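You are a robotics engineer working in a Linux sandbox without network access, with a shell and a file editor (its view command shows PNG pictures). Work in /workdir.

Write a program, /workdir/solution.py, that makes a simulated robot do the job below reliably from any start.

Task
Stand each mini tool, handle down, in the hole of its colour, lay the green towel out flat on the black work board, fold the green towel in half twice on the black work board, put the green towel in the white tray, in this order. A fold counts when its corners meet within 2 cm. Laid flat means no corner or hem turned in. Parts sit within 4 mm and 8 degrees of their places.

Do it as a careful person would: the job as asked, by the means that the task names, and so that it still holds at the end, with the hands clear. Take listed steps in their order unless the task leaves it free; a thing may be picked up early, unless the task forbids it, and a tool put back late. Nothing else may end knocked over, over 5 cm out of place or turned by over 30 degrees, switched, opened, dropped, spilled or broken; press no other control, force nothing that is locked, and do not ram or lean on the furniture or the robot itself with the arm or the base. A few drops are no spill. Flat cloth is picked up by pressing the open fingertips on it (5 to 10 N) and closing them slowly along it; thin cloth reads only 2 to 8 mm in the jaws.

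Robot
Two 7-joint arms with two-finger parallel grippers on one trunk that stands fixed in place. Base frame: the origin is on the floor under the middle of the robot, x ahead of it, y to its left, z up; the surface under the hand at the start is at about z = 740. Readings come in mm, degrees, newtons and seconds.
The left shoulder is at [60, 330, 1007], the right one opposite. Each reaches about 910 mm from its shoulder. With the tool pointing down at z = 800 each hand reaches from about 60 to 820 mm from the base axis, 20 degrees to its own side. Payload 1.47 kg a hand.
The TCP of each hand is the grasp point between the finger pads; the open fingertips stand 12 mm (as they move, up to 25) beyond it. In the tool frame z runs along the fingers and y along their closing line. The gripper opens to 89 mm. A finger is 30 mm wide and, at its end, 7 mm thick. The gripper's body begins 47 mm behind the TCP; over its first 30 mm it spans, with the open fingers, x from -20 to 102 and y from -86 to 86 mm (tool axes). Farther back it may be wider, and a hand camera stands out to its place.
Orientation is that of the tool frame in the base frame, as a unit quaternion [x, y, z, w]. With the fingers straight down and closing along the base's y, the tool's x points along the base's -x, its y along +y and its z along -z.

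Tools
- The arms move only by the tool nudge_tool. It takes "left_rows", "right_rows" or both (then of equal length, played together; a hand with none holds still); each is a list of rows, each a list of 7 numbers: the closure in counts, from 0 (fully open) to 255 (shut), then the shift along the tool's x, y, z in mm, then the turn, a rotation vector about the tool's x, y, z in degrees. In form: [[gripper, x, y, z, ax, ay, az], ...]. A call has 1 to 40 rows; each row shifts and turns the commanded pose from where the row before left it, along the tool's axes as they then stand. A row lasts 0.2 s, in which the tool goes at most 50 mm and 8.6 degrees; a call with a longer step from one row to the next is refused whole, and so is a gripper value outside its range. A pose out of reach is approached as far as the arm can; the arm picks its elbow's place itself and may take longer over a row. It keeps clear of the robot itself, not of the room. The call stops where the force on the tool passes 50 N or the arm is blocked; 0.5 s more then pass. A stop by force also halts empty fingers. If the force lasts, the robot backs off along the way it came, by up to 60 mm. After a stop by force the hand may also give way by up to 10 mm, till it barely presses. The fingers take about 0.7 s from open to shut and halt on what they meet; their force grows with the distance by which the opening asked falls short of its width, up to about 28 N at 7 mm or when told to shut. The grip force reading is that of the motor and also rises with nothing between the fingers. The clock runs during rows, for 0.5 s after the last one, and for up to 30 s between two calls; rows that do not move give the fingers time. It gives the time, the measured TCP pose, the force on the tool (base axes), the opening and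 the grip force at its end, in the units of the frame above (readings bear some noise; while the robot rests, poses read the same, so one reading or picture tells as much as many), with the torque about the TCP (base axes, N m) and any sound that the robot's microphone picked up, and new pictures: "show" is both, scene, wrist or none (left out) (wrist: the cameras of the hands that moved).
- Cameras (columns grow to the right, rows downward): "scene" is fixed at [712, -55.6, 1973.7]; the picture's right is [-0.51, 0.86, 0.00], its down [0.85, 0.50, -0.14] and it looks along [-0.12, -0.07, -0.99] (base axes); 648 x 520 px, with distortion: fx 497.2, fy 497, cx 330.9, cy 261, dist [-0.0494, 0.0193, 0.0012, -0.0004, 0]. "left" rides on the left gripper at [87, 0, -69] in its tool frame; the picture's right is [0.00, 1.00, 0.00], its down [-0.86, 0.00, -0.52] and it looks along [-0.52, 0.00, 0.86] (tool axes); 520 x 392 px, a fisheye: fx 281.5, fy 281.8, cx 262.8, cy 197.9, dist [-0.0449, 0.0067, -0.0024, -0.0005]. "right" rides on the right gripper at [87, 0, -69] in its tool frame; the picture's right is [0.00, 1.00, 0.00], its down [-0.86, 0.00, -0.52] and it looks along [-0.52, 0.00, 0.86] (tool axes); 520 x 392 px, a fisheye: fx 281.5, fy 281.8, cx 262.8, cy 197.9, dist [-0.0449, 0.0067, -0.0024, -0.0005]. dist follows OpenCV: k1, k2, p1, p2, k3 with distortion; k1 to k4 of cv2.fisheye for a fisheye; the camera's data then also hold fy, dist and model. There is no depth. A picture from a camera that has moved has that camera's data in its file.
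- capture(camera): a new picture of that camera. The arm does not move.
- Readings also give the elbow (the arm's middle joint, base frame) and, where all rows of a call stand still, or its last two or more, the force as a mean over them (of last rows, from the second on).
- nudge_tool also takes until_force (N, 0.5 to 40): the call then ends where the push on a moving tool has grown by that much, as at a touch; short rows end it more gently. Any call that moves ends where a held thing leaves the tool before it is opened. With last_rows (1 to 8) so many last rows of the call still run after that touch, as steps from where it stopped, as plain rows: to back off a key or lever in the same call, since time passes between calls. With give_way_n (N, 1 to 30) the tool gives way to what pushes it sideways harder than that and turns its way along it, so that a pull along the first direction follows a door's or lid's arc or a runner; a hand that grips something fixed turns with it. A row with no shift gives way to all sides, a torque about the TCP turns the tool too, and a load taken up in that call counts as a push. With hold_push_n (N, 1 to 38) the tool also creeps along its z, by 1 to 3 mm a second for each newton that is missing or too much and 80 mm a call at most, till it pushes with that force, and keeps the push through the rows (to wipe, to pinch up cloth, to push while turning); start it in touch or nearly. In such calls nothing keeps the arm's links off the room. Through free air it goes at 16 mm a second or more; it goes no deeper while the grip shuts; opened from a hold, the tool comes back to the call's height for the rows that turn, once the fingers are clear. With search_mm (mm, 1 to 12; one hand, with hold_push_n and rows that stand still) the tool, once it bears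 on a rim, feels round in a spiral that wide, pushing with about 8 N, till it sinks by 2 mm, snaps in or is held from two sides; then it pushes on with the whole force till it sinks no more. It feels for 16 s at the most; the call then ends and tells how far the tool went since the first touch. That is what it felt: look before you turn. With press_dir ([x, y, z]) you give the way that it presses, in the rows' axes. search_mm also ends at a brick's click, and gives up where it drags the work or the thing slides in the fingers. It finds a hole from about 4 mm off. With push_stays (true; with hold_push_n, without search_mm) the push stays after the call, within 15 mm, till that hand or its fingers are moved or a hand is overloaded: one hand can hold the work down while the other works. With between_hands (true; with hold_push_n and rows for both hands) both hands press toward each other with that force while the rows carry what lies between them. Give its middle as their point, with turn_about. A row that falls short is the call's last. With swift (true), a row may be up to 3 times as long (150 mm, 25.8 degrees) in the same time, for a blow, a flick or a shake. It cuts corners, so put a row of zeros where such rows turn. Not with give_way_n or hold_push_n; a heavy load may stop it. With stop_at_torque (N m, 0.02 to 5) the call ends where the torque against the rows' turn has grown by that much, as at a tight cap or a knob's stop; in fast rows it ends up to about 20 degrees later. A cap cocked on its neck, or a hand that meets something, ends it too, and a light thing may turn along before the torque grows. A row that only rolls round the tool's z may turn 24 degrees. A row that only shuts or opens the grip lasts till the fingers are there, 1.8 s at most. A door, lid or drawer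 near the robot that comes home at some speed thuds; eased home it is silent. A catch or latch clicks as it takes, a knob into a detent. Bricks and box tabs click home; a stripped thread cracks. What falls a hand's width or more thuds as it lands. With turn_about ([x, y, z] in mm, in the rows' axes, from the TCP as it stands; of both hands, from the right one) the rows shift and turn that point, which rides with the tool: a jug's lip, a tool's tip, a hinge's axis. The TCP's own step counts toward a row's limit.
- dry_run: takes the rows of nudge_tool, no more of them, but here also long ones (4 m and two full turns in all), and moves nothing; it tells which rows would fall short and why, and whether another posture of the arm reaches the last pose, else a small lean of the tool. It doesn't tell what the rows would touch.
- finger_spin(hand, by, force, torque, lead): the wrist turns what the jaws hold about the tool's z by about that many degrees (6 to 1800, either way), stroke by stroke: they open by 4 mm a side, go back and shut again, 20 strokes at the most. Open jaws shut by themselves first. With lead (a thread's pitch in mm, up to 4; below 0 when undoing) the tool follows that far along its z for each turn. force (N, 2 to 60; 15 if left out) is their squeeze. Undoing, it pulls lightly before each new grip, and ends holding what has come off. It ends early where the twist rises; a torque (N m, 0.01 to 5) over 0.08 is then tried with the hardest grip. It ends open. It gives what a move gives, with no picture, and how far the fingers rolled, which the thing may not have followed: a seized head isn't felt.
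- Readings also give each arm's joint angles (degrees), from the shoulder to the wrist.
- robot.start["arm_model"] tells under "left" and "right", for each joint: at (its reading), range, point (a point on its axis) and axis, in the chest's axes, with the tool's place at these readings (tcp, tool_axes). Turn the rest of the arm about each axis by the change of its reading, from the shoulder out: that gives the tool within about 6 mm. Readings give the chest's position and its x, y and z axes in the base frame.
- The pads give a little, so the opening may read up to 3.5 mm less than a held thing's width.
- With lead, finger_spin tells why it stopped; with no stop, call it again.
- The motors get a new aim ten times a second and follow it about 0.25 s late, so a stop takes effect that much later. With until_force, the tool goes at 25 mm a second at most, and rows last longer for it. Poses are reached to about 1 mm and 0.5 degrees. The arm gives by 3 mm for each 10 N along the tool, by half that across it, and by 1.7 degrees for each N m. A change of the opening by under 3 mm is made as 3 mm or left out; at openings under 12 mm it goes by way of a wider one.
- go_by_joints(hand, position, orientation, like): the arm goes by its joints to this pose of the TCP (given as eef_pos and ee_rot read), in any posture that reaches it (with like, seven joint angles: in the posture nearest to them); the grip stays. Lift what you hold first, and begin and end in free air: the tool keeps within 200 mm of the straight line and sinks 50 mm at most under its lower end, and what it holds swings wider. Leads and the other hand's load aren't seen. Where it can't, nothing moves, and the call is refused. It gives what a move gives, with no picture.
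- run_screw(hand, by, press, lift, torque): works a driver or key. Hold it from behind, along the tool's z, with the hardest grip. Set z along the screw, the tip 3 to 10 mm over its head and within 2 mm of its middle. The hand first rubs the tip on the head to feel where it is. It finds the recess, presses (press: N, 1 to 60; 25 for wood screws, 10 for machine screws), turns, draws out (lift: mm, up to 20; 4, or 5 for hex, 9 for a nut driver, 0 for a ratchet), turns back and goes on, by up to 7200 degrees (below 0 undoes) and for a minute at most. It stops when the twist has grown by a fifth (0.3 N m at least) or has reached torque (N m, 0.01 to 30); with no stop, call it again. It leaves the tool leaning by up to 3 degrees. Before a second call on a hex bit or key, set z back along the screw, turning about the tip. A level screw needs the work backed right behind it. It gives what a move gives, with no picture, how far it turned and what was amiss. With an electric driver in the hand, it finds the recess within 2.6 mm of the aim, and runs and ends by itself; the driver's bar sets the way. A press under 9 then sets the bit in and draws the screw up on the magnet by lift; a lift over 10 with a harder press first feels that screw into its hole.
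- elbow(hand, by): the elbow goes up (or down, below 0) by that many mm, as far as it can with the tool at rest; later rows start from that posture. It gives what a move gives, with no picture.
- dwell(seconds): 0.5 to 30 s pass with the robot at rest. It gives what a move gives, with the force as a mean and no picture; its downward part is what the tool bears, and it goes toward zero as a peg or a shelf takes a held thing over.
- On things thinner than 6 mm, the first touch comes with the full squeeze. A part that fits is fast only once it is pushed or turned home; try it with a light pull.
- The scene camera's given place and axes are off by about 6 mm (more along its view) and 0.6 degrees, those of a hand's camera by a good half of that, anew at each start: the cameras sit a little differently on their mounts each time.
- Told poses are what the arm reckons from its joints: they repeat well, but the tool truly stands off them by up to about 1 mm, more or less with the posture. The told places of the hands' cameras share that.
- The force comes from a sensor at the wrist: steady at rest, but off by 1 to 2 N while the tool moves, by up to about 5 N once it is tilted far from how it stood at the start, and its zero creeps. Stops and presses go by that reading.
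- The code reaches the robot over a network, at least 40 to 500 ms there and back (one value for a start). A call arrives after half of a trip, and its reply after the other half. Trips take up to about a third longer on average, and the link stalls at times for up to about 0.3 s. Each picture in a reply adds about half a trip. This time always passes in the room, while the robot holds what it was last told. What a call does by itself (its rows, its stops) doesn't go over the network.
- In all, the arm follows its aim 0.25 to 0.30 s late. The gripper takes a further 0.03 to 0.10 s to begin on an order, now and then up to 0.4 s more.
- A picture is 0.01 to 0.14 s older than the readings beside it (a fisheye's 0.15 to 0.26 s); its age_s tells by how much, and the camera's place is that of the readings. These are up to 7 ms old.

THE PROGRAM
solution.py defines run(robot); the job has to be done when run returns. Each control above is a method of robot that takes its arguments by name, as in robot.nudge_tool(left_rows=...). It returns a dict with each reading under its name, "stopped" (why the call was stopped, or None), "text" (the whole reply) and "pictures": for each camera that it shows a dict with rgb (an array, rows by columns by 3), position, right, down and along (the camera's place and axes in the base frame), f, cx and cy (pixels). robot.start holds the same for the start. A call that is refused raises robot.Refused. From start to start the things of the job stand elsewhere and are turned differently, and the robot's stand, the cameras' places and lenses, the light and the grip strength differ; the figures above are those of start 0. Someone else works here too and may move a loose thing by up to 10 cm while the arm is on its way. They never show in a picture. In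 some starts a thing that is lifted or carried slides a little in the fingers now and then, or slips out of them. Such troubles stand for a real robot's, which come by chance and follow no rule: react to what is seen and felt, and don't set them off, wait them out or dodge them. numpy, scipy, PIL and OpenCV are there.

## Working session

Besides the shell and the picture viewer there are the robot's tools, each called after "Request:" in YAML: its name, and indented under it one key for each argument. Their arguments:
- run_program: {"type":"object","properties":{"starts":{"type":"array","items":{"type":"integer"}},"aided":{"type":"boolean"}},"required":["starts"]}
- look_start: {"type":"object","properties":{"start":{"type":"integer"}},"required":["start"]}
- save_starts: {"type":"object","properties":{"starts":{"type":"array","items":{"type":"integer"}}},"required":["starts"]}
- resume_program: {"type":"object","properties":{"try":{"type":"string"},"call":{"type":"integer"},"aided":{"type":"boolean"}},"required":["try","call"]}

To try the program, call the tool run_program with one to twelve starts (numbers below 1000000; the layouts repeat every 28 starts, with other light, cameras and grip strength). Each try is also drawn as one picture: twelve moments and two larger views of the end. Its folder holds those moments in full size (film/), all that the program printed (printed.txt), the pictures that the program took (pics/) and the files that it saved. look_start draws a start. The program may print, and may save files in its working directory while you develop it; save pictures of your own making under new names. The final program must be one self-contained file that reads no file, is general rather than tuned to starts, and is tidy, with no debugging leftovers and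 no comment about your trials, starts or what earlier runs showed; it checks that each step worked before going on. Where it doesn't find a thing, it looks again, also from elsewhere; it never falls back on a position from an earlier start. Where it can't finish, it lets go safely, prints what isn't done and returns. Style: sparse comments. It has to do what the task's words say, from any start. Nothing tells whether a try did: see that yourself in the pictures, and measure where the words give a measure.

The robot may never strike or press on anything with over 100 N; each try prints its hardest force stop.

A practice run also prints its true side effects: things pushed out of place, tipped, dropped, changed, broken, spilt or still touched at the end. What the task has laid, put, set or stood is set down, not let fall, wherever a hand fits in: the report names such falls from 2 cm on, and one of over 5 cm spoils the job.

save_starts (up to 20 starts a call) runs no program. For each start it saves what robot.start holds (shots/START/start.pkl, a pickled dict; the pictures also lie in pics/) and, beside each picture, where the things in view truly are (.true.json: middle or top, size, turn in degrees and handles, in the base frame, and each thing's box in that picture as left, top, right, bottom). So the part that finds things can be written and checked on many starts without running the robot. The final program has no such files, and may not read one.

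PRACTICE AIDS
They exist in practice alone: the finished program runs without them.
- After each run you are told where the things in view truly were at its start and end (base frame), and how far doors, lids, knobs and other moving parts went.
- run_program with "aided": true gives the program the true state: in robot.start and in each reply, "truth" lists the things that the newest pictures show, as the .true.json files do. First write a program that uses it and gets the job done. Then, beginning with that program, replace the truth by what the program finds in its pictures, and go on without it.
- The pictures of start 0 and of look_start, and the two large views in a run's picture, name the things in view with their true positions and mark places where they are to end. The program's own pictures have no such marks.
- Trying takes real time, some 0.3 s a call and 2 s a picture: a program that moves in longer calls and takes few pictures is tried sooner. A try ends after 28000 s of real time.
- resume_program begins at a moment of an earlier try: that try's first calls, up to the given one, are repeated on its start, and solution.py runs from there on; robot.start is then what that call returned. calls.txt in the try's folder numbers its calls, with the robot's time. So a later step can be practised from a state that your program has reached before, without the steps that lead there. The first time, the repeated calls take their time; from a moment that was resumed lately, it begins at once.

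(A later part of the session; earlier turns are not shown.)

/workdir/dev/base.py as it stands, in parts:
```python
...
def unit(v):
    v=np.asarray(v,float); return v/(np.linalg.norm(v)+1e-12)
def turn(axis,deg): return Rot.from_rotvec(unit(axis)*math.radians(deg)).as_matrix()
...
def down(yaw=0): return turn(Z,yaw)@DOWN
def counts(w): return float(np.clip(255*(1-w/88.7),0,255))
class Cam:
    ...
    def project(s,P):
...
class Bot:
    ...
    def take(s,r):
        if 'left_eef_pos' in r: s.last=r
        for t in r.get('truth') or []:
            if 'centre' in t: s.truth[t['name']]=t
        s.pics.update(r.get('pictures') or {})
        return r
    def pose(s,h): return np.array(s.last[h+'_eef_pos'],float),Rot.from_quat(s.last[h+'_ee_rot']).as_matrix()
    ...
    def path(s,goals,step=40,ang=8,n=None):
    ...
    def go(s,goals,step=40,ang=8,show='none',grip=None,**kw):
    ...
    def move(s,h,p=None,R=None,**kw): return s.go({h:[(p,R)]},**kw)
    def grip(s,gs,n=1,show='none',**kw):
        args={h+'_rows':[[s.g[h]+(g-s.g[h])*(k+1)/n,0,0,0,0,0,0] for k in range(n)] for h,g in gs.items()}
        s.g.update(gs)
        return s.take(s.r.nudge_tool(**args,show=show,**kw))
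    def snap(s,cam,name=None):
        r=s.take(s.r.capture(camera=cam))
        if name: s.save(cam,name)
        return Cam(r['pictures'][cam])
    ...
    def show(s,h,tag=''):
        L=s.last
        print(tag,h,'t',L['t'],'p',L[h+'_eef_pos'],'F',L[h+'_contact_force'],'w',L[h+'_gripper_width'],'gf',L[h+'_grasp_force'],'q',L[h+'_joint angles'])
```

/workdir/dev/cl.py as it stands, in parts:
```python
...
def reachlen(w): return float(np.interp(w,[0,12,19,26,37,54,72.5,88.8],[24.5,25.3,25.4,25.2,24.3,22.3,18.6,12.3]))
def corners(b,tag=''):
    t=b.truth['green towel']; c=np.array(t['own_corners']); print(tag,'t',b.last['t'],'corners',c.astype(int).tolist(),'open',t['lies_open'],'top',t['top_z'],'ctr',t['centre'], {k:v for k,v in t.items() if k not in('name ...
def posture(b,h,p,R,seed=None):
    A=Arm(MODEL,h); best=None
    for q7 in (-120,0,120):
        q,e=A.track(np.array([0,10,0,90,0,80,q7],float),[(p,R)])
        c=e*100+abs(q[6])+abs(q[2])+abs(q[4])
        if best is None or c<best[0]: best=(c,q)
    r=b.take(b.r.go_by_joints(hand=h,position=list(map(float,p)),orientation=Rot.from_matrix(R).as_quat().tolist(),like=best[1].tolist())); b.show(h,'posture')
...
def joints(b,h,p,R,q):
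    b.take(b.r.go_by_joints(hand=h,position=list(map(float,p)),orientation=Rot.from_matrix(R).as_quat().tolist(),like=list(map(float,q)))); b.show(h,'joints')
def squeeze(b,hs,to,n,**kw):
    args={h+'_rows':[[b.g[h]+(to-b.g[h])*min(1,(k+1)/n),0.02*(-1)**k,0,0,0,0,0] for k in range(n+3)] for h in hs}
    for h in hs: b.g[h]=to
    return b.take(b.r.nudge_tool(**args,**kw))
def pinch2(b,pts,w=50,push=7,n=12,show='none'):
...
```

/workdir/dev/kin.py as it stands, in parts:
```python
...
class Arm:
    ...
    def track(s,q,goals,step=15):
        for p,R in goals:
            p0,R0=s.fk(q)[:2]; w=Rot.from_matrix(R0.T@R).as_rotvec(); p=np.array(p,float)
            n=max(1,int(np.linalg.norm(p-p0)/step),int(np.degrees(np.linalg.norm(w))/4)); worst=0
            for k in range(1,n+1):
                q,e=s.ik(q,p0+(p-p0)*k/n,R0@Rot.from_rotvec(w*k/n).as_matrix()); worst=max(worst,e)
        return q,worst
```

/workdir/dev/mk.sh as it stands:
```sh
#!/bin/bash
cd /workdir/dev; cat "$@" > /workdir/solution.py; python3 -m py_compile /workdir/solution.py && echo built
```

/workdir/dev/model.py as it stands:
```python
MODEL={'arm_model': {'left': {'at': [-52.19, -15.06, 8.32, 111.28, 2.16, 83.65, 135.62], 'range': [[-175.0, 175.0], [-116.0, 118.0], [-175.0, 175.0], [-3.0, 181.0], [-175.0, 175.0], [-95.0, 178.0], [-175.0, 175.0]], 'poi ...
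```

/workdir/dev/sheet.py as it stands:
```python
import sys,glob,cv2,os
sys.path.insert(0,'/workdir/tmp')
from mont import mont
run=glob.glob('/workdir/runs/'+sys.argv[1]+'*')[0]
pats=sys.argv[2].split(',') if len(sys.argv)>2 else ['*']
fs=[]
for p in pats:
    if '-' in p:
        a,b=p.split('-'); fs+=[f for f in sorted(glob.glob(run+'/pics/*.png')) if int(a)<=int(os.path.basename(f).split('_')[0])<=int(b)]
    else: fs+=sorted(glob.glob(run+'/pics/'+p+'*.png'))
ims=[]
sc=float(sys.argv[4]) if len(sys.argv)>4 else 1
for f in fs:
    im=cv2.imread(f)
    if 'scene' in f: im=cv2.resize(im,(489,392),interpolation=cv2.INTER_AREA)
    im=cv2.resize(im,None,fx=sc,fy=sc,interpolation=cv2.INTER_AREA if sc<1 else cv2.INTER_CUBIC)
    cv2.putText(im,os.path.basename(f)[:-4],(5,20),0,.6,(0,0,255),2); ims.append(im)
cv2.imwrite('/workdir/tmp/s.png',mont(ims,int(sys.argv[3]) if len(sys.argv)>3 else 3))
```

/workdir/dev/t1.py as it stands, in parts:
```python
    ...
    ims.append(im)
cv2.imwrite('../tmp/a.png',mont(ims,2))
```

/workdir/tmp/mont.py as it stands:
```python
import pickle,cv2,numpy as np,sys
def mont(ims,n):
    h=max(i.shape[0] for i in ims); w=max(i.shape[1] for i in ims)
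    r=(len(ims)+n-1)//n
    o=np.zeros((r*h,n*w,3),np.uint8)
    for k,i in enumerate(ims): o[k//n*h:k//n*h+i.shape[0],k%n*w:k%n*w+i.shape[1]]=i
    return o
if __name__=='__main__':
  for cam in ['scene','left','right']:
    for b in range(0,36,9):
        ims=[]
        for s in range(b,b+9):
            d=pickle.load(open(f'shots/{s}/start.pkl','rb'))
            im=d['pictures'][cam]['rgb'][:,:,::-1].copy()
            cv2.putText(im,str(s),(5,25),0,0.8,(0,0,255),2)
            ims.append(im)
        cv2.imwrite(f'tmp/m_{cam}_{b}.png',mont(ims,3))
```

View /workdir/tmp/s.png

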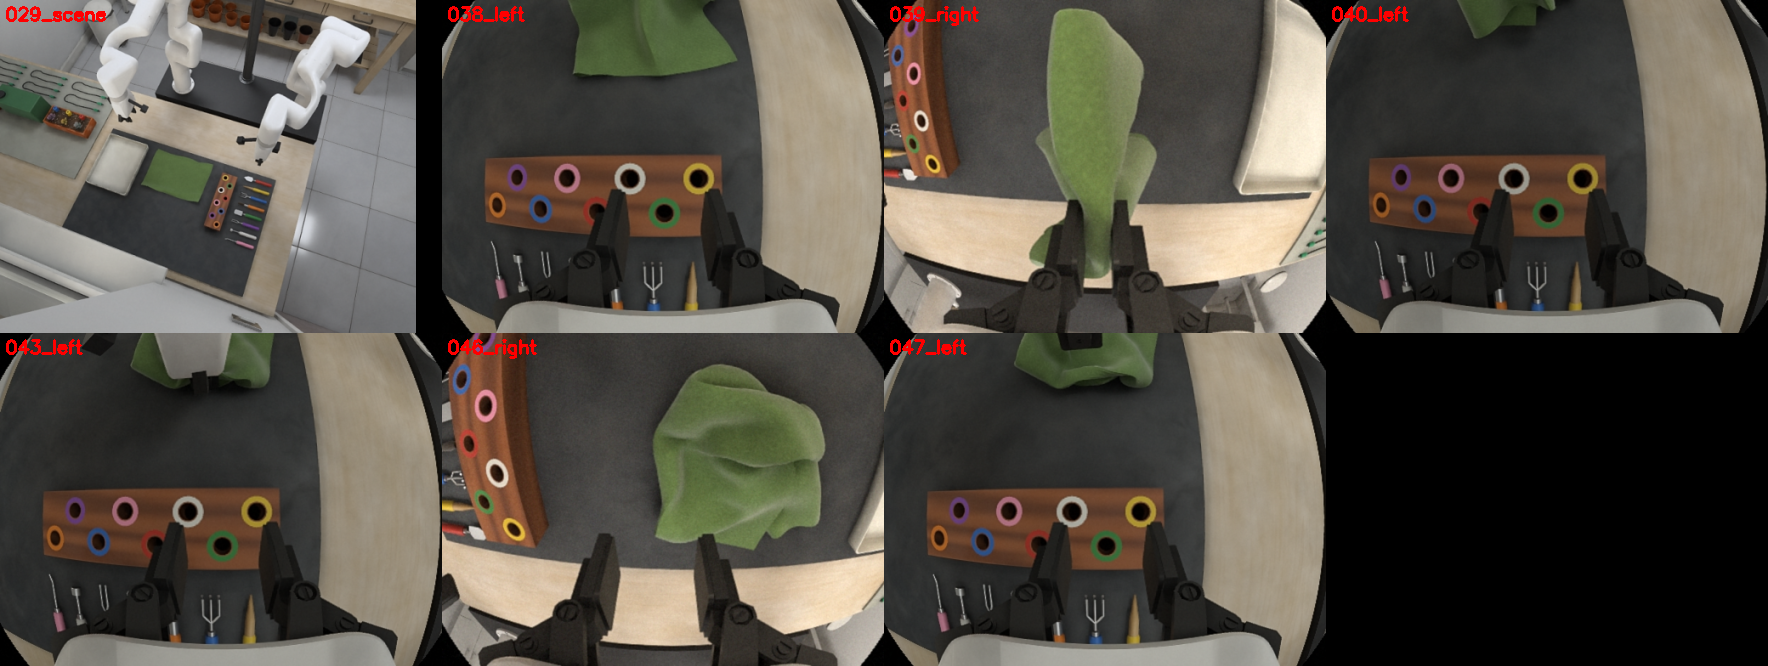

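```bash
cd /workdir/dev; cat >> cl.py <<'E'
def rise(b,hs,dz,n=2,**kw):
    args={h+'_rows':[[b.g[h],*map(float,b.pose(h)[1].T@Z*dz/n),0,0,0]]*n for h in hs}
    return b.take(b.r.nudge_tool(**args,**kw))
def tipat(p,R,w=10):
    s=np.sign(R[2,0]) if abs(R[2,0])>.05 else 0
    return np.array(p)-R[:,2]*reachlen(w)+R[:,0]*15*s
E
cat > e6.py <<'E'
def run(robot):
    b=Bot(robot); t0=time.time()
    c=corners(b)
    u=unit([1,0.035,0]); v=np.cross(Z,u); yaw=2
    m=c.mean(0); m[2]=752
    R={'left':turn(v,-12)@down(yaw),'right':down(yaw+180)}; P={'left':m+u*18,'right':m+u*175}
    def at(h,z,d=0): return (tipat(P[h],R[h])+Z*z+v*d,R[h])
    A=Arm(MODEL,'right'); q,e=A.track(np.array([-30,45,45,90,-40,70,30.]),[([660,-200,900],R['right'])]); joints(b,'right',[660,-200,900],R['right'],q)
    b.move('left',[460,-50,900],R['left'])
    pinch2(b,{h:(P[h],R[h]) for h in H},w=45,push=15,n=10); corners(b)
    rise(b,H,15,show='wrist'); corners(b)
    for h in H: b.show(h); P[h]=P[h]+(b.pose(h)[0]-tipat(P[h],R[h]))*[1,1,0]*0
    b.go({h:[at(h,80)] for h in H},step=20); corners(b)
    b.go({h:[at(h,165)] for h in H},step=20,show='wrist'); corners(b)
    b.go({h:[at(h,165,-60),at(h,120,-45),at(h,70,0),at(h,30,45),at(h,8,62)] for h in H},step=15); corners(b)
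    squeeze(b,H,counts(40),3,show='none'); corners(b)
    b.go({h:[at(h,15,80),at(h,100,80)] for h in H},step=20,show='wrist'); corners(b)
    b.go({'left':[([420,150,1000],None)],'right':[([660,-200,930],None)]},show='both'); corners(b)
    print('real',time.time()-t0)
E
./mk.sh base.py kin.py model.py cl.py e6.py
```

```text
built
```

Request:
resume_program:
  try: "004_start20"
  call: 21
  aided: true

```text
start 20: the program ran to its end; ended at 91 s after 12 calls; force stops 0; side effects: none; picture: runs/008_start20/film.png
truly, at the start (base frame, mm): mini trowel middle [485.0, 230.0, 756.0], turned 179.0 degrees; mini dibber middle [529.0, 234.0, 756.0], turned 179.0 degrees; mini rake middle [573.0, 232.0, 758.0], turned 179.0 degrees; mini brush middle [617.0, 236.0, 756.0], turned 178.0 degrees; mini spade middle [661.0, 234.0, 756.0], turned 179.0 degrees; mini lifter middle [705.0, 233.0, 756.0], turned 179.0 degrees; mini tamper middle [749.0, 238.0, 756.0], turned 179.0 degrees; mini pick middle [793.0, 232.0, 756.0], turned 180.0 degrees; green towel middle [650.0, -157.0, 750.0], its own corners [[425.0, -15.0, 745.0], [444.0, -315.0, 752.0], [866.0, -292.0, 750.0], [846.0, 7.0, 750.0]], 100% lying open; black work board top [725.0, -135.0, 749.0], turned -90.0 degrees; tray top [625.0, -460.0, 753.0], turned -90.0 degrees; black work board middle [725.0, -135.0, 744.0], turned -90.0 degrees; tool block middle [640.0, 93.0, 769.0], turned 0.0 degrees
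truly, at the end (base frame, mm): mini trowel middle [485.0, 230.0, 756.0], turned 179.0 degrees; mini dibber middle [529.0, 234.0, 756.0], turned 179.0 degrees; mini rake middle [573.0, 232.0, 758.0], turned 179.0 degrees; mini brush middle [617.0, 236.0, 756.0], turned 178.0 degrees; mini spade middle [661.0, 234.0, 756.0], turned 179.0 degrees; mini lifter middle [705.0, 233.0, 756.0], turned 179.0 degrees; mini tamper middle [749.0, 238.0, 756.0], turned 179.0 degrees; mini pick middle [793.0, 232.0, 756.0], turned 180.0 degrees; green towel middle [618.0, -158.0, 762.0], its own corners [[472.0, -202.0, 750.0], [480.0, -223.0, 755.0], [607.0, -244.0, 750.0], [640.0, -103.0, 750.0]], 30% lying open; black work board top [725.0, -135.0, 749.0], turned -90.0 degrees; tray top [625.0, -460.0, 753.0], turned -90.0 degrees; black work board middle [725.0, -135.0, 744.0], turned -90.0 degrees; white tray middle [625.0, -460.0, 764.0], turned -90.0 degrees; tool block middle [640.0, 93.0, 769.0], turned 0.0 degrees
 t 52.1 corners [[469, -6, 750], [480, -303, 754], [489, -307, 750], [484, -9, 750]] open 0.53 top 766.0 ctr [581.0, -156.0, 751.0] {}
joints right t 55.6 p [660.3, -199.9, 899.9] F [0.0, 0.0, 0.1] w 40.4 gf 0.0 q [-24.8, 43.2, 52.8, 83.4, -35.1, 70.9, 29.9]
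pressed left t 62.9 p [512.0, -157.0, 776.7] F [-2.4, 1.6, 13.5] w 46.4 gf 2.4 q [36.6, 47.4, 17.0, 83.6, -30.5, 46.2, -109.6]
pressed right t 62.9 p [657.0, -149.4, 775.2] F [-3.1, -2.0, 14.7] w 46.8 gf 3.1 q [-16.1, 53.7, 45.4, 85.7, -42.6, 58.5, 38.4]
pinched left t 72.8 p [514.0, -156.1, 778.2] F [-0.8, 2.5, 15.3] w 3.6 gf 5.0 q [36.2, 47.2, 17.2, 83.9, -30.5, 45.7, -109.9]
pinched right t 72.8 p [658.3, -148.5, 776.6] F [0.0, -1.3, 14.4] w 2.0 gf 28.1 q [-16.1, 53.3, 45.1, 86.1, -42.5, 57.7, 38.6]
 t 72.8 corners [[470, -31, 751], [489, -286, 753], [501, -304, 750], [484, -20, 750]] open 0.46 top 788.0 ctr [585.0, -156.0, 752.0] {}
 t 73.8 corners [[471, -27, 751], [486, -286, 754], [500, -306, 750], [485, -16, 750]] open 0.47 top 787.0 ctr [584.0, -156.0, 753.0] {}
 left t 73.8 p [511.1, -154.3, 781.0] F [-0.5, 0.8, 0.1] w 2.8 gf 3.2 q [36.1, 46.6, 17.5, 84.4, -30.3, 46.5, -110.1]
 right t 73.8 p [655.5, -150.4, 780.0] F [0.1, 0.1, -0.1] w 2.0 gf 27.5 q [-16.3, 52.7, 45.3, 86.4, -41.7, 58.5, 38.1]
 t 75.4 corners [[463, -75, 750], [481, -246, 751], [515, -280, 750], [503, -38, 750]] open 0.4 top 851.0 ctr [588.0, -156.0, 777.0] {}
 t 77.8 corners [[466, -134, 793], [483, -182, 786], [613, -237, 750], [615, -73, 750]] open 0.19 top 935.0 ctr [613.0, -155.0, 831.0] {}
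 t 82.5 corners [[475, -204, 750], [483, -224, 755], [610, -241, 750], [638, -102, 750]] open 0.27 top 799.0 ctr [617.0, -154.0, 763.0] {}
 t 86.2 corners [[472, -202, 750], [478, -223, 754], [607, -244, 750], [640, -104, 750]] open 0.29 top 800.0 ctr [618.0, -160.0, 762.0] {}
 t 88.3 corners [[472, -202, 750], [480, -223, 755], [607, -244, 750], [640, -103, 750]] open 0.3 top 800.0 ctr [618.0, -158.0, 762.0] {}
 t 90.5 corners [[472, -202, 750], [480, -223, 755], [607, -244, 750], [640, -103, 750]] open 0.3 top 800.0 ctr [618.0, -158.0, 762.0] {}
real 245.9354441165924
```

```bash
cd /workdir; head -c 900 runs/008*/printed.txt; python3 dev/sheet.py 008 1-99 4 0.85
```

```text
 t 52.1 corners [[469, -6, 750], [480, -303, 754], [489, -307, 750], [484, -9, 750]] open 0.53 top 766.0 ctr [581.0, -156.0, 751.0] {}
joints right t 55.6 p [660.3, -199.9, 899.9] F [0.0, 0.0, 0.1] w 40.4 gf 0.0 q [-24.8, 43.2, 52.8, 83.4, -35.1, 70.9, 29.9]
pressed left t 62.9 p [512.0, -157.0, 776.7] F [-2.4, 1.6, 13.5] w 46.4 gf 2.4 q [36.6, 47.4, 17.0, 83.6, -30.5, 46.2, -109.6]
pressed right t 62.9 p [657.0, -149.4, 775.2] F [-3.1, -2.0, 14.7] w 46.8 gf 3.1 q [-16.1, 53.7, 45.4, 85.7, -42.6, 58.5, 38.4]
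pinched left t 72.8 p [514.0, -156.1, 778.2] F [-0.8, 2.5, 15.3] w 3.6 gf 5.0 q [36.2, 47.2, 17.2, 83.9, -30.5, 45.7, -109.9]
pinched right t 72.8 p [658.3, -148.5, 776.6] F [0.0, -1.3, 14.4] w 2.0 gf 28.1 q [-16.1, 53.3, 45.1, 86.1, -42.5, 57.7, 38.6]
 t 72.8 corners [[470, -31, 751], [489, -286, 753], [501, -304, 750], [484, -20, 750]] open 0.46 top 788.0 ctr [585.0, -156.0, 752.0]
```

View /workdir/tmp/s.png

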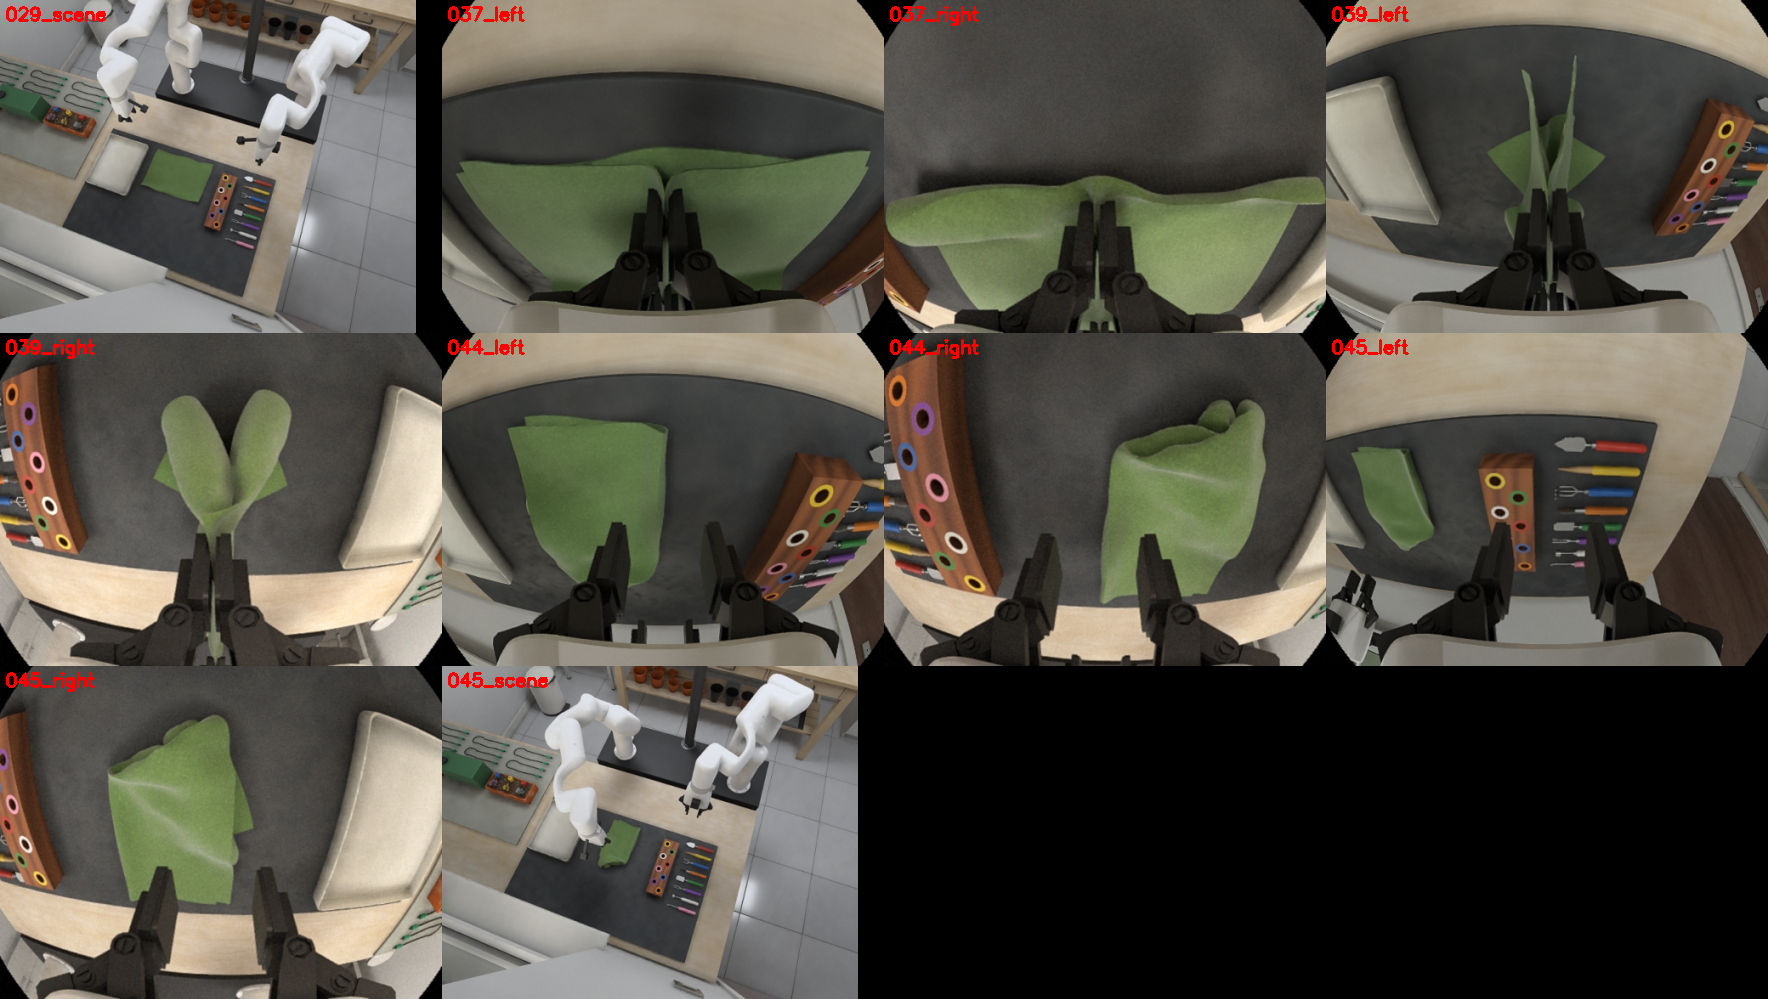

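```bash
cd /workdir/dev; cat > t3.py <<'E'
from base import *
import json,sys
sys.path.insert(0,'../tmp')
from mont import mont
ims=[]
for s in [1,2,6,10,12,13,18,23,25,29,30,38]:
    d=pickle.load(open(f'../shots/{s}/start.pkl','rb')); c=Cam(d['pictures']['scene'])
    T=[t for t in json.load(open(f'../shots/{s}/pics/000_scene.true.json'))['things'] if t['name']=='green towel'][0]
    k=np.array(T['own_corners']); m=k.mean(0); u=unit((k[2]+k[3]-k[0]-k[1])*[1,1,0]); v=np.cross(Z,u)
    a=np.arange(240,-240,-1.); bb=np.arange(180,-180,-1.)
    P=m+a[:,None,None]*u+bb[None,:,None]*v; P[...,2]=751
    uv=c.project(P).astype(np.float32); im=cv2.remap(c.rgb,uv[...,0],uv[...,1],cv2.INTER_CUBIC)[:,:,::-1].copy()
    g=im.astype(float); mask=((g[...,1]-g[...,0]>18)&(g[...,1]>g[...,2])).astype(np.uint8)
    cs=max(cv2.findContours(mask,0,1)[0],key=cv2.contourArea); mask[:]=0; cv2.drawContours(mask,[cs],0,1,-1)
    cols=range(40,330,20)
    far=np.array([240-np.argmax(mask[:,j]) for j in cols]); near=np.array([240-(479-np.argmax(mask[::-1,j])) for j in cols])
    rows=range(45,450,30)
    le=np.array([180-np.argmax(mask[i]) for i in rows]); ri=np.array([180-(359-np.argmax(mask[i,::-1])) for i in rows])
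    print(s,'far',far,'near',near); print('  left',le,'right',ri, ((k-m)@u).round(),((k-m)@v).round())
    cv2.putText(im,str(s),(5,20),0,.7,(0,0,255),2); ims.append(im)
cv2.imwrite('../tmp/a.png',mont(ims[:8],4))
E
python3 t3.py
```

```text
1 far [221 222 223 225 228 231 232 232 230 228 226 226 227 227 227] near [-202 -201 -197 -194 -191 -190 -191 -192 -193 -193 -192 -192 -193 -195 -197]
  left [152 150 146 143 142 143 145 145 144 144 146 148 150 149] right [-152 -153 -153 -154 -157 -160 -160 -158 -155 -153 -153 -155 -155 -154] [-213. -210.  213.  209.] [ 150. -150. -150.  150.]
2 far [204 205 206 208 210 213 216 216 214 212 211 210 210 210 211] near [-218 -218 -215 -211 -208 -206 -207 -208 -209 -210 -209 -209 -210 -211 -213]
  left [143 144 141 137 135 135 136 138 139 138 139 141 144 144] right [-158 -161 -161 -161 -163 -166 -168 -167 -164 -160 -160 -161 -162 -162] [-213. -209.  213.  209.] [ 150. -150. -150.  150.]
6 far [210 211 211 213 216 218 219 218 216 214 211 211 212 211 211] near [-214 -211 -207 -205 -203 -203 -204 -206 -207 -207 -203 -208 -205 -165 -163]
  left [153 152 150 146 145 146 148 150 150 150 151 154 157 157] right [-150 -151 -151 -150 -152 -155 -156 -154 -151 -148 -147 -148 -122 -107] [-213. -210.  213.  210.] [ 150. -150. -150.  150.]
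10 far [204 204 206 208 211 214 216 215 212 210 209 209 211 210 210] near [-210 -199 -196 -196 -173 -172 -174 -210 -212 -210 -212 -212 -212 -214 -216]
  left [155 156 153 149 146 146 149 150 150 150 151 153 155 156] right [-149 -152 -152 -152 -153 -157 -158 -157 -154 -151 -150 -151 -152 -151] [-213. -210.  213.  210.] [ 150. -150. -150.  150.]
12 far [199 199 200 202 206 208 209 207 207 204 202 202 203 203 202] near [-223 -220 -217 -214 -211 -211 -212 -214 -214 -215 -214 -214 -216 -217 -219]
  left [152 154 152 147 144 145 146 148 149 148 149 152 155 156] right [-146 -148 -150 -149 -151 -154 -156 -156 -153 -149 -148 -149 -150 -149] [-213. -210.  213.  209.] [ 150. -150. -150.  150.]
13 far [199 199 200 202 205 207 209 209 206 204 202 201 202 202 202] near [-219 -220 -217 -215 -212 -212 -213 -215 -216 -215 -214 -214 -216 -218 -220]
  left [147 149 147 143 140 140 143 145 145 145 146 149 151 152] right [-149 -152 -152 -152 -154 -157 -158 -158 -155 -151 -150 -151 -152 -152] [-213. -210.  213.  210.] [ 150. -150. -150.  150.]
18 far [213 214 214 215 218 221 223 223 221 219 216 215 216 216 215] near [-208 -206 -204 -200 -197 -197 -198 -200 -201 -201 -201 -201 -203 -205 -207]
  left [145 144 141 137 136 138 140 141 141 141 143 147 149 149] right [-157 -158 -158 -158 -160 -162 -163 -161 -157 -155 -154 -155 -154 -154] [-213. -210.  212.  210.] [ 150. -150. -150.  150.]
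23 far [240 213 214 215 217 220 223 224 223 221 219 218 219 219 219] near [-239 -216 -213 -210 -207 -204 -205 -204 -206 -204 -202 -202 -201 -202 -205]
  left [136 135 132 128 127 127 129 130 129 129 130 132 134 134] right [-170 -172 -172 -172 -175 -178 -179 -177 -174 -172 -171 -173 -175 -172] [-214. -209.  213.  210.] [ 150. -150. -150.  150.]
25 far [221 221 223 225 228 230 230 229 227 224 224 223 224 224 221] near [-196 -192 -188 -186 -185 -185 -187 -188 -189 -188 -188 -189 -191 -193 -160]
  left [162 161 157 155 153 155 157 158 158 158 160 163 164 159] right [-143 -144 -144 -144 -146 -149 -148 -147 -143 -140 -140 -141 -139  128] [-213. -209.  213.  209.] [ 150. -150. -150.  150.]
29 far [186 188 188 190 193 196 198 198 196 194 192 192 192 192 192] near [-229 -228 -225 -222 -219 -218 -219 -220 -221 -222 -221 -221 -222 -224 -226]
  left [ 52 142 141 137 134 136 138 139 139 138 139 142 144 146] right [ -36 -153 -155 -155 -157 -160 -162 -162 -161 -158 -156 -156 -157 -157] [-213. -210.  213.  209.] [ 150. -150. -150.  150.]
30 far [207 208 209 210 213 216 217 217 215 212 211 210 210 211 211] near [-215 -214 -211 -207 -205 -204 -205 -207 -209 -208 -208 -208 -210 -212 -214]
  left [148 148 146 142 140 140 142 144 144 144 145 148 151 151] right [-153 -155 -155 -155 -157 -159 -161 -160 -157 -154 -152 -153 -154 -153] [-213. -209.  213.  209.] [ 150. -150. -150.  150.]
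38 far [216 216 217 218 221 224 226 226 224 222 220 220 220 221 221] near [-210 -209 -206 -202 -198 -197 -197 -199 -200 -200 -200 -199 -200 -202 -204]
  left [146 145 141 137 136 137 139 140 140 140 141 144 146 145] right [-158 -160 -160 -160 -162 -165 -166 -164 -161 -158 -158 -159 -160 -159] [-213. -210.  213.  210.] [ 150. -150. -150.  150.]
```

View /workdir/tmp/a.png

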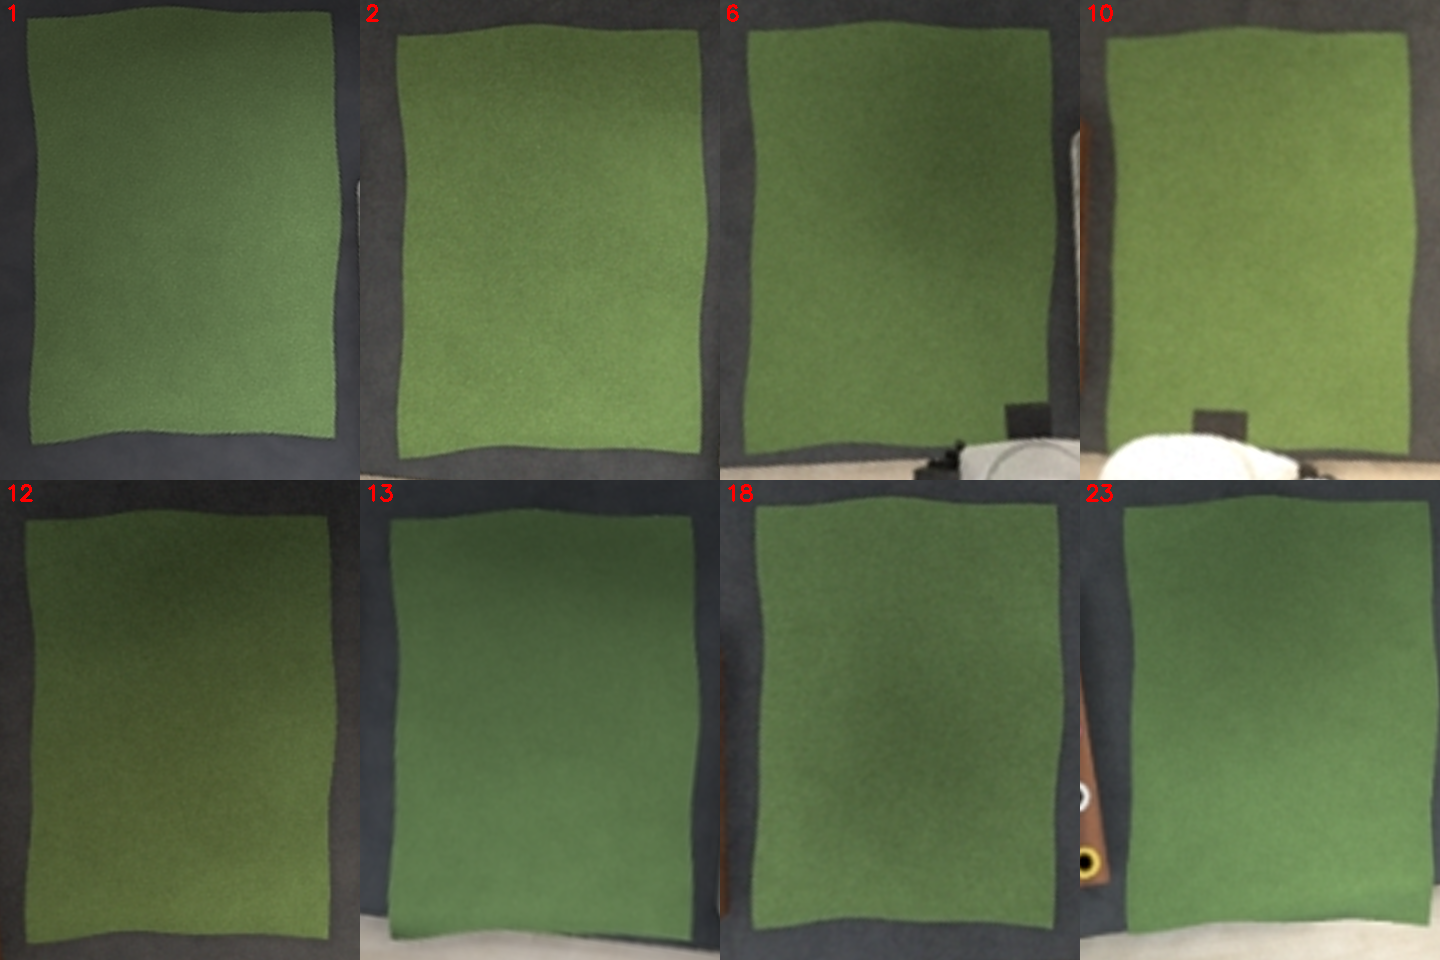

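```bash
cd /workdir/dev; cat > e7.py <<'E'
def laydown(b,hs,P,R,d,L,z0=0):
    # P: tip place over the spot where the hem comes down; d: direction; L hanging length
    def at(h,z,s): return (tipat(P[h],R[h])+Z*z+d*s,R[h])
    b.go({h:[at(h,L+15,-15),at(h,L-25,15),at(h,50,L-50),at(h,20,L-5),at(h,12,L+15),at(h,5,L+18)] for h in hs},step=16); corners(b,'laid')
    squeeze(b,hs,counts(30),2,show='none')
    b.go({h:[at(h,20,L+28),at(h,90,L+30)] for h in hs},step=20,show='wrist'); corners(b,'freed')
def run(robot):
    b=Bot(robot); t0=time.time(); variant=robot.start['left_eef_pos'][2]>1060
    posture(b,'left',[560,150,1000],down(90)); posture(b,'right',[560,-300,1000],down(-90))
    b.snap('scene'); c=corners(b)
    u=unit((c[3]+c[2]-c[0]-c[1])*[1,1,0]); v=np.cross(Z,u); yaw=math.degrees(math.atan2(u[1],u[0]))
    m=c.mean(0); m[2]=751
    R={'left':down(yaw+90),'right':down(yaw-90)}; P={'left':m+v*125-u*5,'right':m-v*131-u*2}
    pinch2(b,{h:(P[h],R[h]) for h in H},w=50,push=7,n=10); rise(b,H,15)
    b.go({h:[(tipat(P[h],R[h])+Z*205,R[h])] for h in H},step=20); corners(b,'hang')
    R={'left':down(90),'right':down(-90)}; P={'left':np.array([462,-25,751.]),'right':np.array([462,-281,751.])}
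    laydown(b,H,P,R,X,186); print('real',time.time()-t0)
    c=corners(b); u=X; v=Y
    m=c.mean(0); m[2]=752; e=(c[2]+c[3])/2; m[0]=e[0]-8
    R={'left':turn(v,-25)@down(0),'right':down(180)}; P={'left':m+u*6,'right':m+u*(211+8-10)}
    A=Arm(MODEL,'right'); q,e=A.track(np.array([-30,45,45,90,-40,70,30.]),[([660,-200,900],R['right'])])
    b.move('left',[460,-30,900],R['left']); joints(b,'right',[660,-200,900],R['right'],q)
    b.go({h:[(tipat(P[h],R[h])+Z*30,R[h])] for h in H},grip={h:counts(50) for h in H},show='wrist')
    pinch2(b,{h:(P[h],R[h]) for h in H},w=50,push=7,n=10); corners(b)
    rise(b,H,15,show='wrist'); corners(b)
    for h in H: b.show(h)
    b.go({h:[(tipat(P[h],R[h])+Z*150,R[h])] for h in H},step=20,show='wrist'); corners(b,'hang')
    for h in H: P[h][1]=-225
    laydown(b,H,P,R,Y,125); print('real',time.time()-t0)
    b.go({'left':[([420,150,1000],None)],'right':[([600,-200,930],None)]},show='both'); c=corners(b)
    h='right'; m=c.mean(0); m[2]=749
    if variant: d=X; edge=m+X*207+Y*72; R=turn(Y,-8)@down(-90); L=186
    else: d=Y; edge=m+X*108+Y*146; R=turn(X,8)@down(180); L=125
    # sweeper (on the d side) lowest
    if (R@Y)@d*(R@Y)[2]>0: R=(turn(Y,8)@down(-90)) if variant else (turn(X,-8)@down(180))
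    w=56; cy=R@Y*np.sign((R@Y)@d); p=edge+d*8-cy*w/2-R[:,2]*reachlen(w)
    b.go({h:[(p+Z*50,R)]},grip={h:counts(w)},show='wrist'); b.go({h:[(p+Z*5,R)]})
    b.grip({h:counts(w)},n=5,hold_push_n=7); b.show(h,'pressed')
    n=10; sh=R.T@(-d*(w-8)/2/n)
    b.take(robot.nudge_tool(right_rows=[[b.g[h]+(255-b.g[h])*(k+1)/n,*map(float,sh),0,0,0] for k in range(n)]+[[255,.02,0,0,0,0,0]]*3,hold_push_n=7,show='wrist')); b.g[h]=255; b.show(h,'pinched'); corners(b)
    rise(b,[h],15); b.show(h); p=b.pose(h)[0]
    b.move('left',[520,130,900],turn(X,-65)@down(90))
    b.go({h:[(p-d*L*.4+Z*L*.6,R),(p-d*L*.8+Z*(L+50),R)]},step=20,show='wrist'); corners(b,'hang'); b.snap('left')
    T=np.array([500,-460,755.]) if variant else np.array([625,-545,755.])
    b.go({h:[(T+Z*(L+75),R)]},step=25); corners(b)
    laydown(b,[h],{h:T},{h:R},d,L)
    b.go({h:[([560,-460,950],None)]},show='both'); corners(b)
    print('real',time.time()-t0)
E
./mk.sh base.py kin.py model.py cl.py e7.py
```

```text
built
```

Request:
run_program:
  starts: [20,13]
  aided: true

```text
start 20: the program ran to its end; ended at 103 s after 36 calls; force stops 0; side effects: none; picture: runs/009_start20/film.png
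truly, at the start (base frame, mm): mini trowel middle [485.0, 230.0, 756.0], turned 179.0 degrees; mini dibber middle [529.0, 234.0, 756.0], turned 179.0 degrees; mini rake middle [573.0, 232.0, 758.0], turned 179.0 degrees; mini brush middle [617.0, 236.0, 756.0], turned 178.0 degrees; mini spade middle [661.0, 234.0, 756.0], turned 179.0 degrees; mini lifter middle [705.0, 233.0, 756.0], turned 179.0 degrees; mini tamper middle [749.0, 238.0, 756.0], turned 179.0 degrees; mini pick middle [793.0, 232.0, 756.0], turned 180.0 degrees; green towel middle [650.0, -157.0, 750.0], its own corners [[425.0, -15.0, 745.0], [444.0, -315.0, 752.0], [866.0, -292.0, 750.0], [846.0, 7.0, 750.0]], 100% lying open; black work board top [725.0, -135.0, 749.0], turned -90.0 degrees; tray top [625.0, -460.0, 753.0], turned -90.0 degrees; black work board middle [725.0, -135.0, 744.0], turned -90.0 degrees; tool block middle [640.0, 93.0, 769.0], turned 0.0 degrees
truly, at the end (base frame, mm): mini dibber middle [529.0, 234.0, 756.0], turned 179.0 degrees; mini rake middle [573.0, 232.0, 758.0], turned 179.0 degrees; mini brush middle [617.0, 236.0, 756.0], turned 178.0 degrees; mini spade middle [661.0, 234.0, 756.0], turned 179.0 degrees; mini lifter middle [705.0, 233.0, 756.0], turned 179.0 degrees; mini tamper middle [749.0, 238.0, 756.0], turned 179.0 degrees; mini pick middle [793.0, 232.0, 756.0], turned 180.0 degrees; green towel middle [636.0, -457.0, 759.0], its own corners [[511.0, -448.0, 754.0], [530.0, -539.0, 758.0], [543.0, -546.0, 754.0], [536.0, -504.0, 754.0]], 32% lying open; black work board top [725.0, -135.0, 749.0], turned -90.0 degrees; tray top [625.0, -460.0, 753.0], turned -90.0 degrees; tool block middle [640.0, 93.0, 769.0], turned 0.0 degrees; white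 tray middle [625.0, -460.0, 764.0], turned -90.0 degrees; black work board middle [725.0, -135.0, 744.0], turned -90.0 degrees; tube end middle [377.0, -719.0, 755.0], turned 37.0 degrees; planted trough middle [495.0, -810.0, 790.0], turned -90.0 degrees; tube end middle [333.0, -719.0, 755.0], turned 48.0 degrees
2.9, 97.5, -50.7, 35.9, -89.9]
pinched right t 55.6 p [683.9, -148.3, 776.7] F [0.2, -0.1, 6.6] w 8.8 gf 23.5 q [-11.9, 57.0, 42.6, 76.8, -40.3, 61.4, 36.9]
 t 55.6 corners [[472, -20, 751], [477, -279, 754], [484, -283, 750], [480, -25, 750]] open 0.45 top 773.0 ctr [580.0, -152.0, 753.0] {}
 t 56.7 corners [[474, -20, 751], [476, -275, 754], [483, -279, 750], [481, -25, 750]] open 0.43 top 781.0 ctr [580.0, -150.0, 754.0] {}
 left t 56.7 p [488.7, -148.8, 787.1] F [1.2, 0.3, 0.3] w 5.6 gf 4.0 q [40.6, 39.2, 13.6, 98.0, -49.7, 37.1, -91.1]
 right t 56.7 p [682.4, -148.0, 786.4] F [-1.1, 0.0, -0.1] w 2.0 gf 4.9 q [-12.0, 56.0, 42.9, 76.8, -39.5, 62.6, 36.6]
hang t 59.0 corners [[477, -135, 781], [477, -188, 780], [489, -184, 774], [486, -135, 798]] open 0.14 top 922.0 ctr [580.0, -148.0, 849.0] {}
laid t 64.1 corners [[472, -169, 750], [481, -215, 753], [493, -213, 750], [487, -173, 752]] open 0.28 top 779.0 ctr [582.0, -127.0, 756.0] {}
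freed t 67.8 corners [[472, -170, 750], [481, -216, 752], [494, -214, 750], [487, -173, 752]] open 0.3 top 778.0 ctr [583.0, -128.0, 756.0] {}
real 300.5155599117279
 t 70.1 corners [[472, -170, 750], [481, -216, 752], [494, -214, 750], [487, -173, 752]] open 0.3 top 778.0 ctr [583.0, -128.0, 756.0] {}
pressed right t 76.1 p [674.8, -120.9, 774.7] F [1.1, -0.6, 5.7] w 56.8 gf 1.4 q [-9.8, 67.2, 53.1, 63.5, -46.4, 76.7, -51.8]
pinched right t 79.4 p [651.2, -120.4, 778.1] F [2.5, -0.2, 7.3] w 8.8 gf 11.6 q [-13.7, 63.4, 54.1, 72.7, -45.8, 74.0, -49.0]
 t 79.4 corners [[474, -170, 750], [484, -219, 752], [496, -217, 750], [490, -173, 752]] open 0.27 top 784.0 ctr [583.0, -128.0, 755.0] {}
 right t 80.5 p [648.7, -121.0, 787.7] F [0.0, 0.1, 0.1] w 7.2 gf 7.6 q [-14.0, 62.5, 54.5, 72.8, -44.8, 75.0, -49.4]
hang t 88.1 corners [[499, -114, 789], [472, -192, 827], [477, -198, 836], [499, -161, 822]] open 0.09 top 1028.0 ctr [495.0, -120.0, 926.0] {}
 t 91.7 corners [[501, -451, 781], [477, -526, 817], [477, -533, 827], [504, -501, 815]] open 0.1 top 1021.0 ctr [494.0, -459.0, 918.0] {}
laid t 97.4 corners [[511, -448, 754], [530, -539, 758], [544, -546, 754], [536, -504, 754]] open 0.31 top 790.0 ctr [635.0, -458.0, 759.0] {}
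freed t 101.2 corners [[511, -448, 754], [530, -539, 758], [543, -546, 754], [536, -504, 754]] open 0.32 top 788.0 ctr [636.0, -457.0, 759.0] {}
 t 103.0 corners [[511, -448, 754], [530, -539, 758], [543, -546, 754], [536, -504, 754]] open 0.32 top 788.0 ctr [636.0, -457.0, 759.0] {}
real 545.1674530506134

start 13: the program ran to its end; ended at 119 s after 36 calls; force stops 0; side effects: none; picture: runs/009_start13/film.png
truly, at the start (base frame, mm): mini trowel middle [485.0, 230.0, 756.0], turned 179.0 degrees; mini dibber middle [529.0, 234.0, 756.0], turned 179.0 degrees; mini rake middle [573.0, 232.0, 758.0], turned 179.0 degrees; mini brush middle [617.0, 236.0, 756.0], turned 178.0 degrees; mini spade middle [661.0, 234.0, 756.0], turned 179.0 degrees; mini lifter middle [705.0, 233.0, 756.0], turned 179.0 degrees; mini tamper middle [749.0, 238.0, 756.0], turned 179.0 degrees; mini pick middle [793.0, 232.0, 756.0], turned 180.0 degrees; green towel middle [654.0, -160.0, 750.0], its own corners [[422.0, -30.0, 744.0], [456.0, -328.0, 752.0], [876.0, -284.0, 750.0], [842.0, 14.0, 750.0]], 100% lying open; black work board top [725.0, -135.0, 749.0], turned -90.0 degrees; tray top [625.0, -460.0, 753.0], turned -90.0 degrees; black work board middle [725.0, -135.0, 744.0], turned -90.0 degrees; tool block middle [640.0, 93.0, 769.0], turned 0.0 degrees; white tray middle [625.0, -460.0, 764.0], turned -90.0 degrees
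truly, at the end (base frame, mm): mini trowel middle [485.0, 230.0, 756.0], turned 179.0 degrees; mini dibber middle [529.0, 234.0, 756.0], turned 179.0 degrees; mini rake middle [573.0, 232.0, 758.0], turned 179.0 degrees; mini brush middle [617.0, 236.0, 756.0], turned 178.0 degrees; mini spade middle [661.0, 234.0, 756.0], turned 179.0 degrees; mini lifter middle [705.0, 233.0, 756.0], turned 179.0 degrees; mini tamper middle [749.0, 238.0, 756.0], turned 179.0 degrees; mini pick middle [793.0, 232.0, 756.0], turned 180.0 degrees; green towel middle [533.0, -157.0, 764.0], its own corners [[438.0, -198.0, 750.0], [446.0, -188.0, 758.0], [436.0, -203.0, 751.0], [445.0, -205.0, 751.0]], 20% lying open; black work board top [725.0, -135.0, 749.0], turned -90.0 degrees; tray top [625.0, -460.0, 753.0], turned -90.0 degrees; tool block middle [640.0, 93.0, 769.0], turned 0.0 degrees; white tray middle [625.0, -460.0, 764.0], turned -90.0 degrees; black work board middle [725.0, -135.0, 744.0], turned -90.0 degrees; tube end middle [377.0, -719.0, 755.0], turned 37.0 degrees; planted trough middle [495.0, -810.0, 790.0], turned -90.0 degrees
13.3, 94.3, -50.1, 36.8, -92.0]
pinched right t 63.0 p [700.0, -150.4, 772.9] F [-1.0, 0.7, 7.2] w 0.0 gf 19.8 q [-10.1, 59.9, 41.8, 71.1, -40.2, 63.1, 34.3]
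 t 63.0 corners [[468, -42, 750], [462, -254, 754], [465, -278, 750], [516, -37, 750]] open 0.45 top 777.0 ctr [577.0, -161.0, 754.0] {}
 t 64.4 corners [[469, -39, 750], [460, -252, 754], [463, -276, 750], [516, -36, 750]] open 0.45 top 782.0 ctr [575.0, -159.0, 754.0] {}
 left t 64.4 p [504.3, -152.0, 788.3] F [0.1, -0.3, -0.2] w 4.8 gf 6.8 q [39.5, 41.0, 14.1, 94.9, -49.1, 37.7, -93.1]
 right t 64.4 p [698.2, -151.7, 782.8] F [-0.2, -0.2, -0.7] w 0.0 gf 20.2 q [-10.3, 58.6, 41.9, 71.7, -39.6, 63.9, 34.2]
hang t 67.5 corners [[437, -157, 786], [458, -188, 802], [440, -182, 784], [457, -171, 780]] open 0.19 top 925.0 ctr [532.0, -155.0, 816.0] {}
laid t 73.3 corners [[443, -192, 750], [450, -183, 759], [439, -197, 751], [449, -198, 753]] open 0.18 top 818.0 ctr [534.0, -151.0, 765.0] {}
freed t 77.7 corners [[442, -193, 750], [449, -186, 759], [438, -198, 751], [448, -199, 753]] open 0.2 top 812.0 ctr [534.0, -153.0, 765.0] {}
real 328.40667510032654
 t 81.2 corners [[442, -193, 750], [449, -186, 759], [438, -198, 751], [448, -199, 753]] open 0.2 top 812.0 ctr [534.0, -153.0, 765.0] {}
pressed right t 88.3 p [552.7, -63.9, 772.9] F [-0.9, 1.1, 5.7] w 56.7 gf 1.3 q [-5.5, 44.4, 43.5, 99.5, -42.9, 58.2, 56.9]
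pinched right t 91.9 p [553.0, -88.1, 774.1] F [0.7, 1.8, 6.3] w 0.0 gf 22.9 q [-8.4, 42.2, 43.3, 102.6, -42.5, 56.8, 55.4]
 t 91.9 corners [[439, -195, 749], [446, -185, 758], [436, -200, 751], [445, -202, 751]] open 0.19 top 820.0 ctr [533.0, -154.0, 764.0] {}
 right t 94.2 p [552.3, -89.0, 784.9] F [0.4, -0.1, -0.2] w 0.0 gf 23.3 q [-8.7, 40.9, 43.9, 102.6, -41.4, 57.9, 54.7]
hang t 102.5 corners [[438, -198, 750], [446, -188, 758], [436, -203, 751], [445, -205, 751]] open 0.2 top 811.0 ctr [533.0, -157.0, 764.0] {}
 t 107.4 corners [[438, -198, 750], [446, -188, 758], [436, -203, 751], [445, -205, 751]] open 0.2 top 811.0 ctr [533.0, -157.0, 764.0] {}
laid t 112.2 corners [[438, -198, 750], [446, -188, 758], [436, -203, 751], [445, -205, 751]] open 0.2 top 811.0 ctr [533.0, -157.0, 764.0] {}
freed t 116.6 corners [[438, -198, 750], [446, -188, 758], [436, -203, 751], [445, -205, 751]] open 0.2 top 811.0 ctr [533.0, -157.0, 764.0] {}
 t 118.5 corners [[438, -198, 750], [446, -188, 758], [436, -203, 751], [445, -205, 751]] open 0.2 top 811.0 ctr [533.0, -157.0, 764.0] {}
real 504.36177253723145
```

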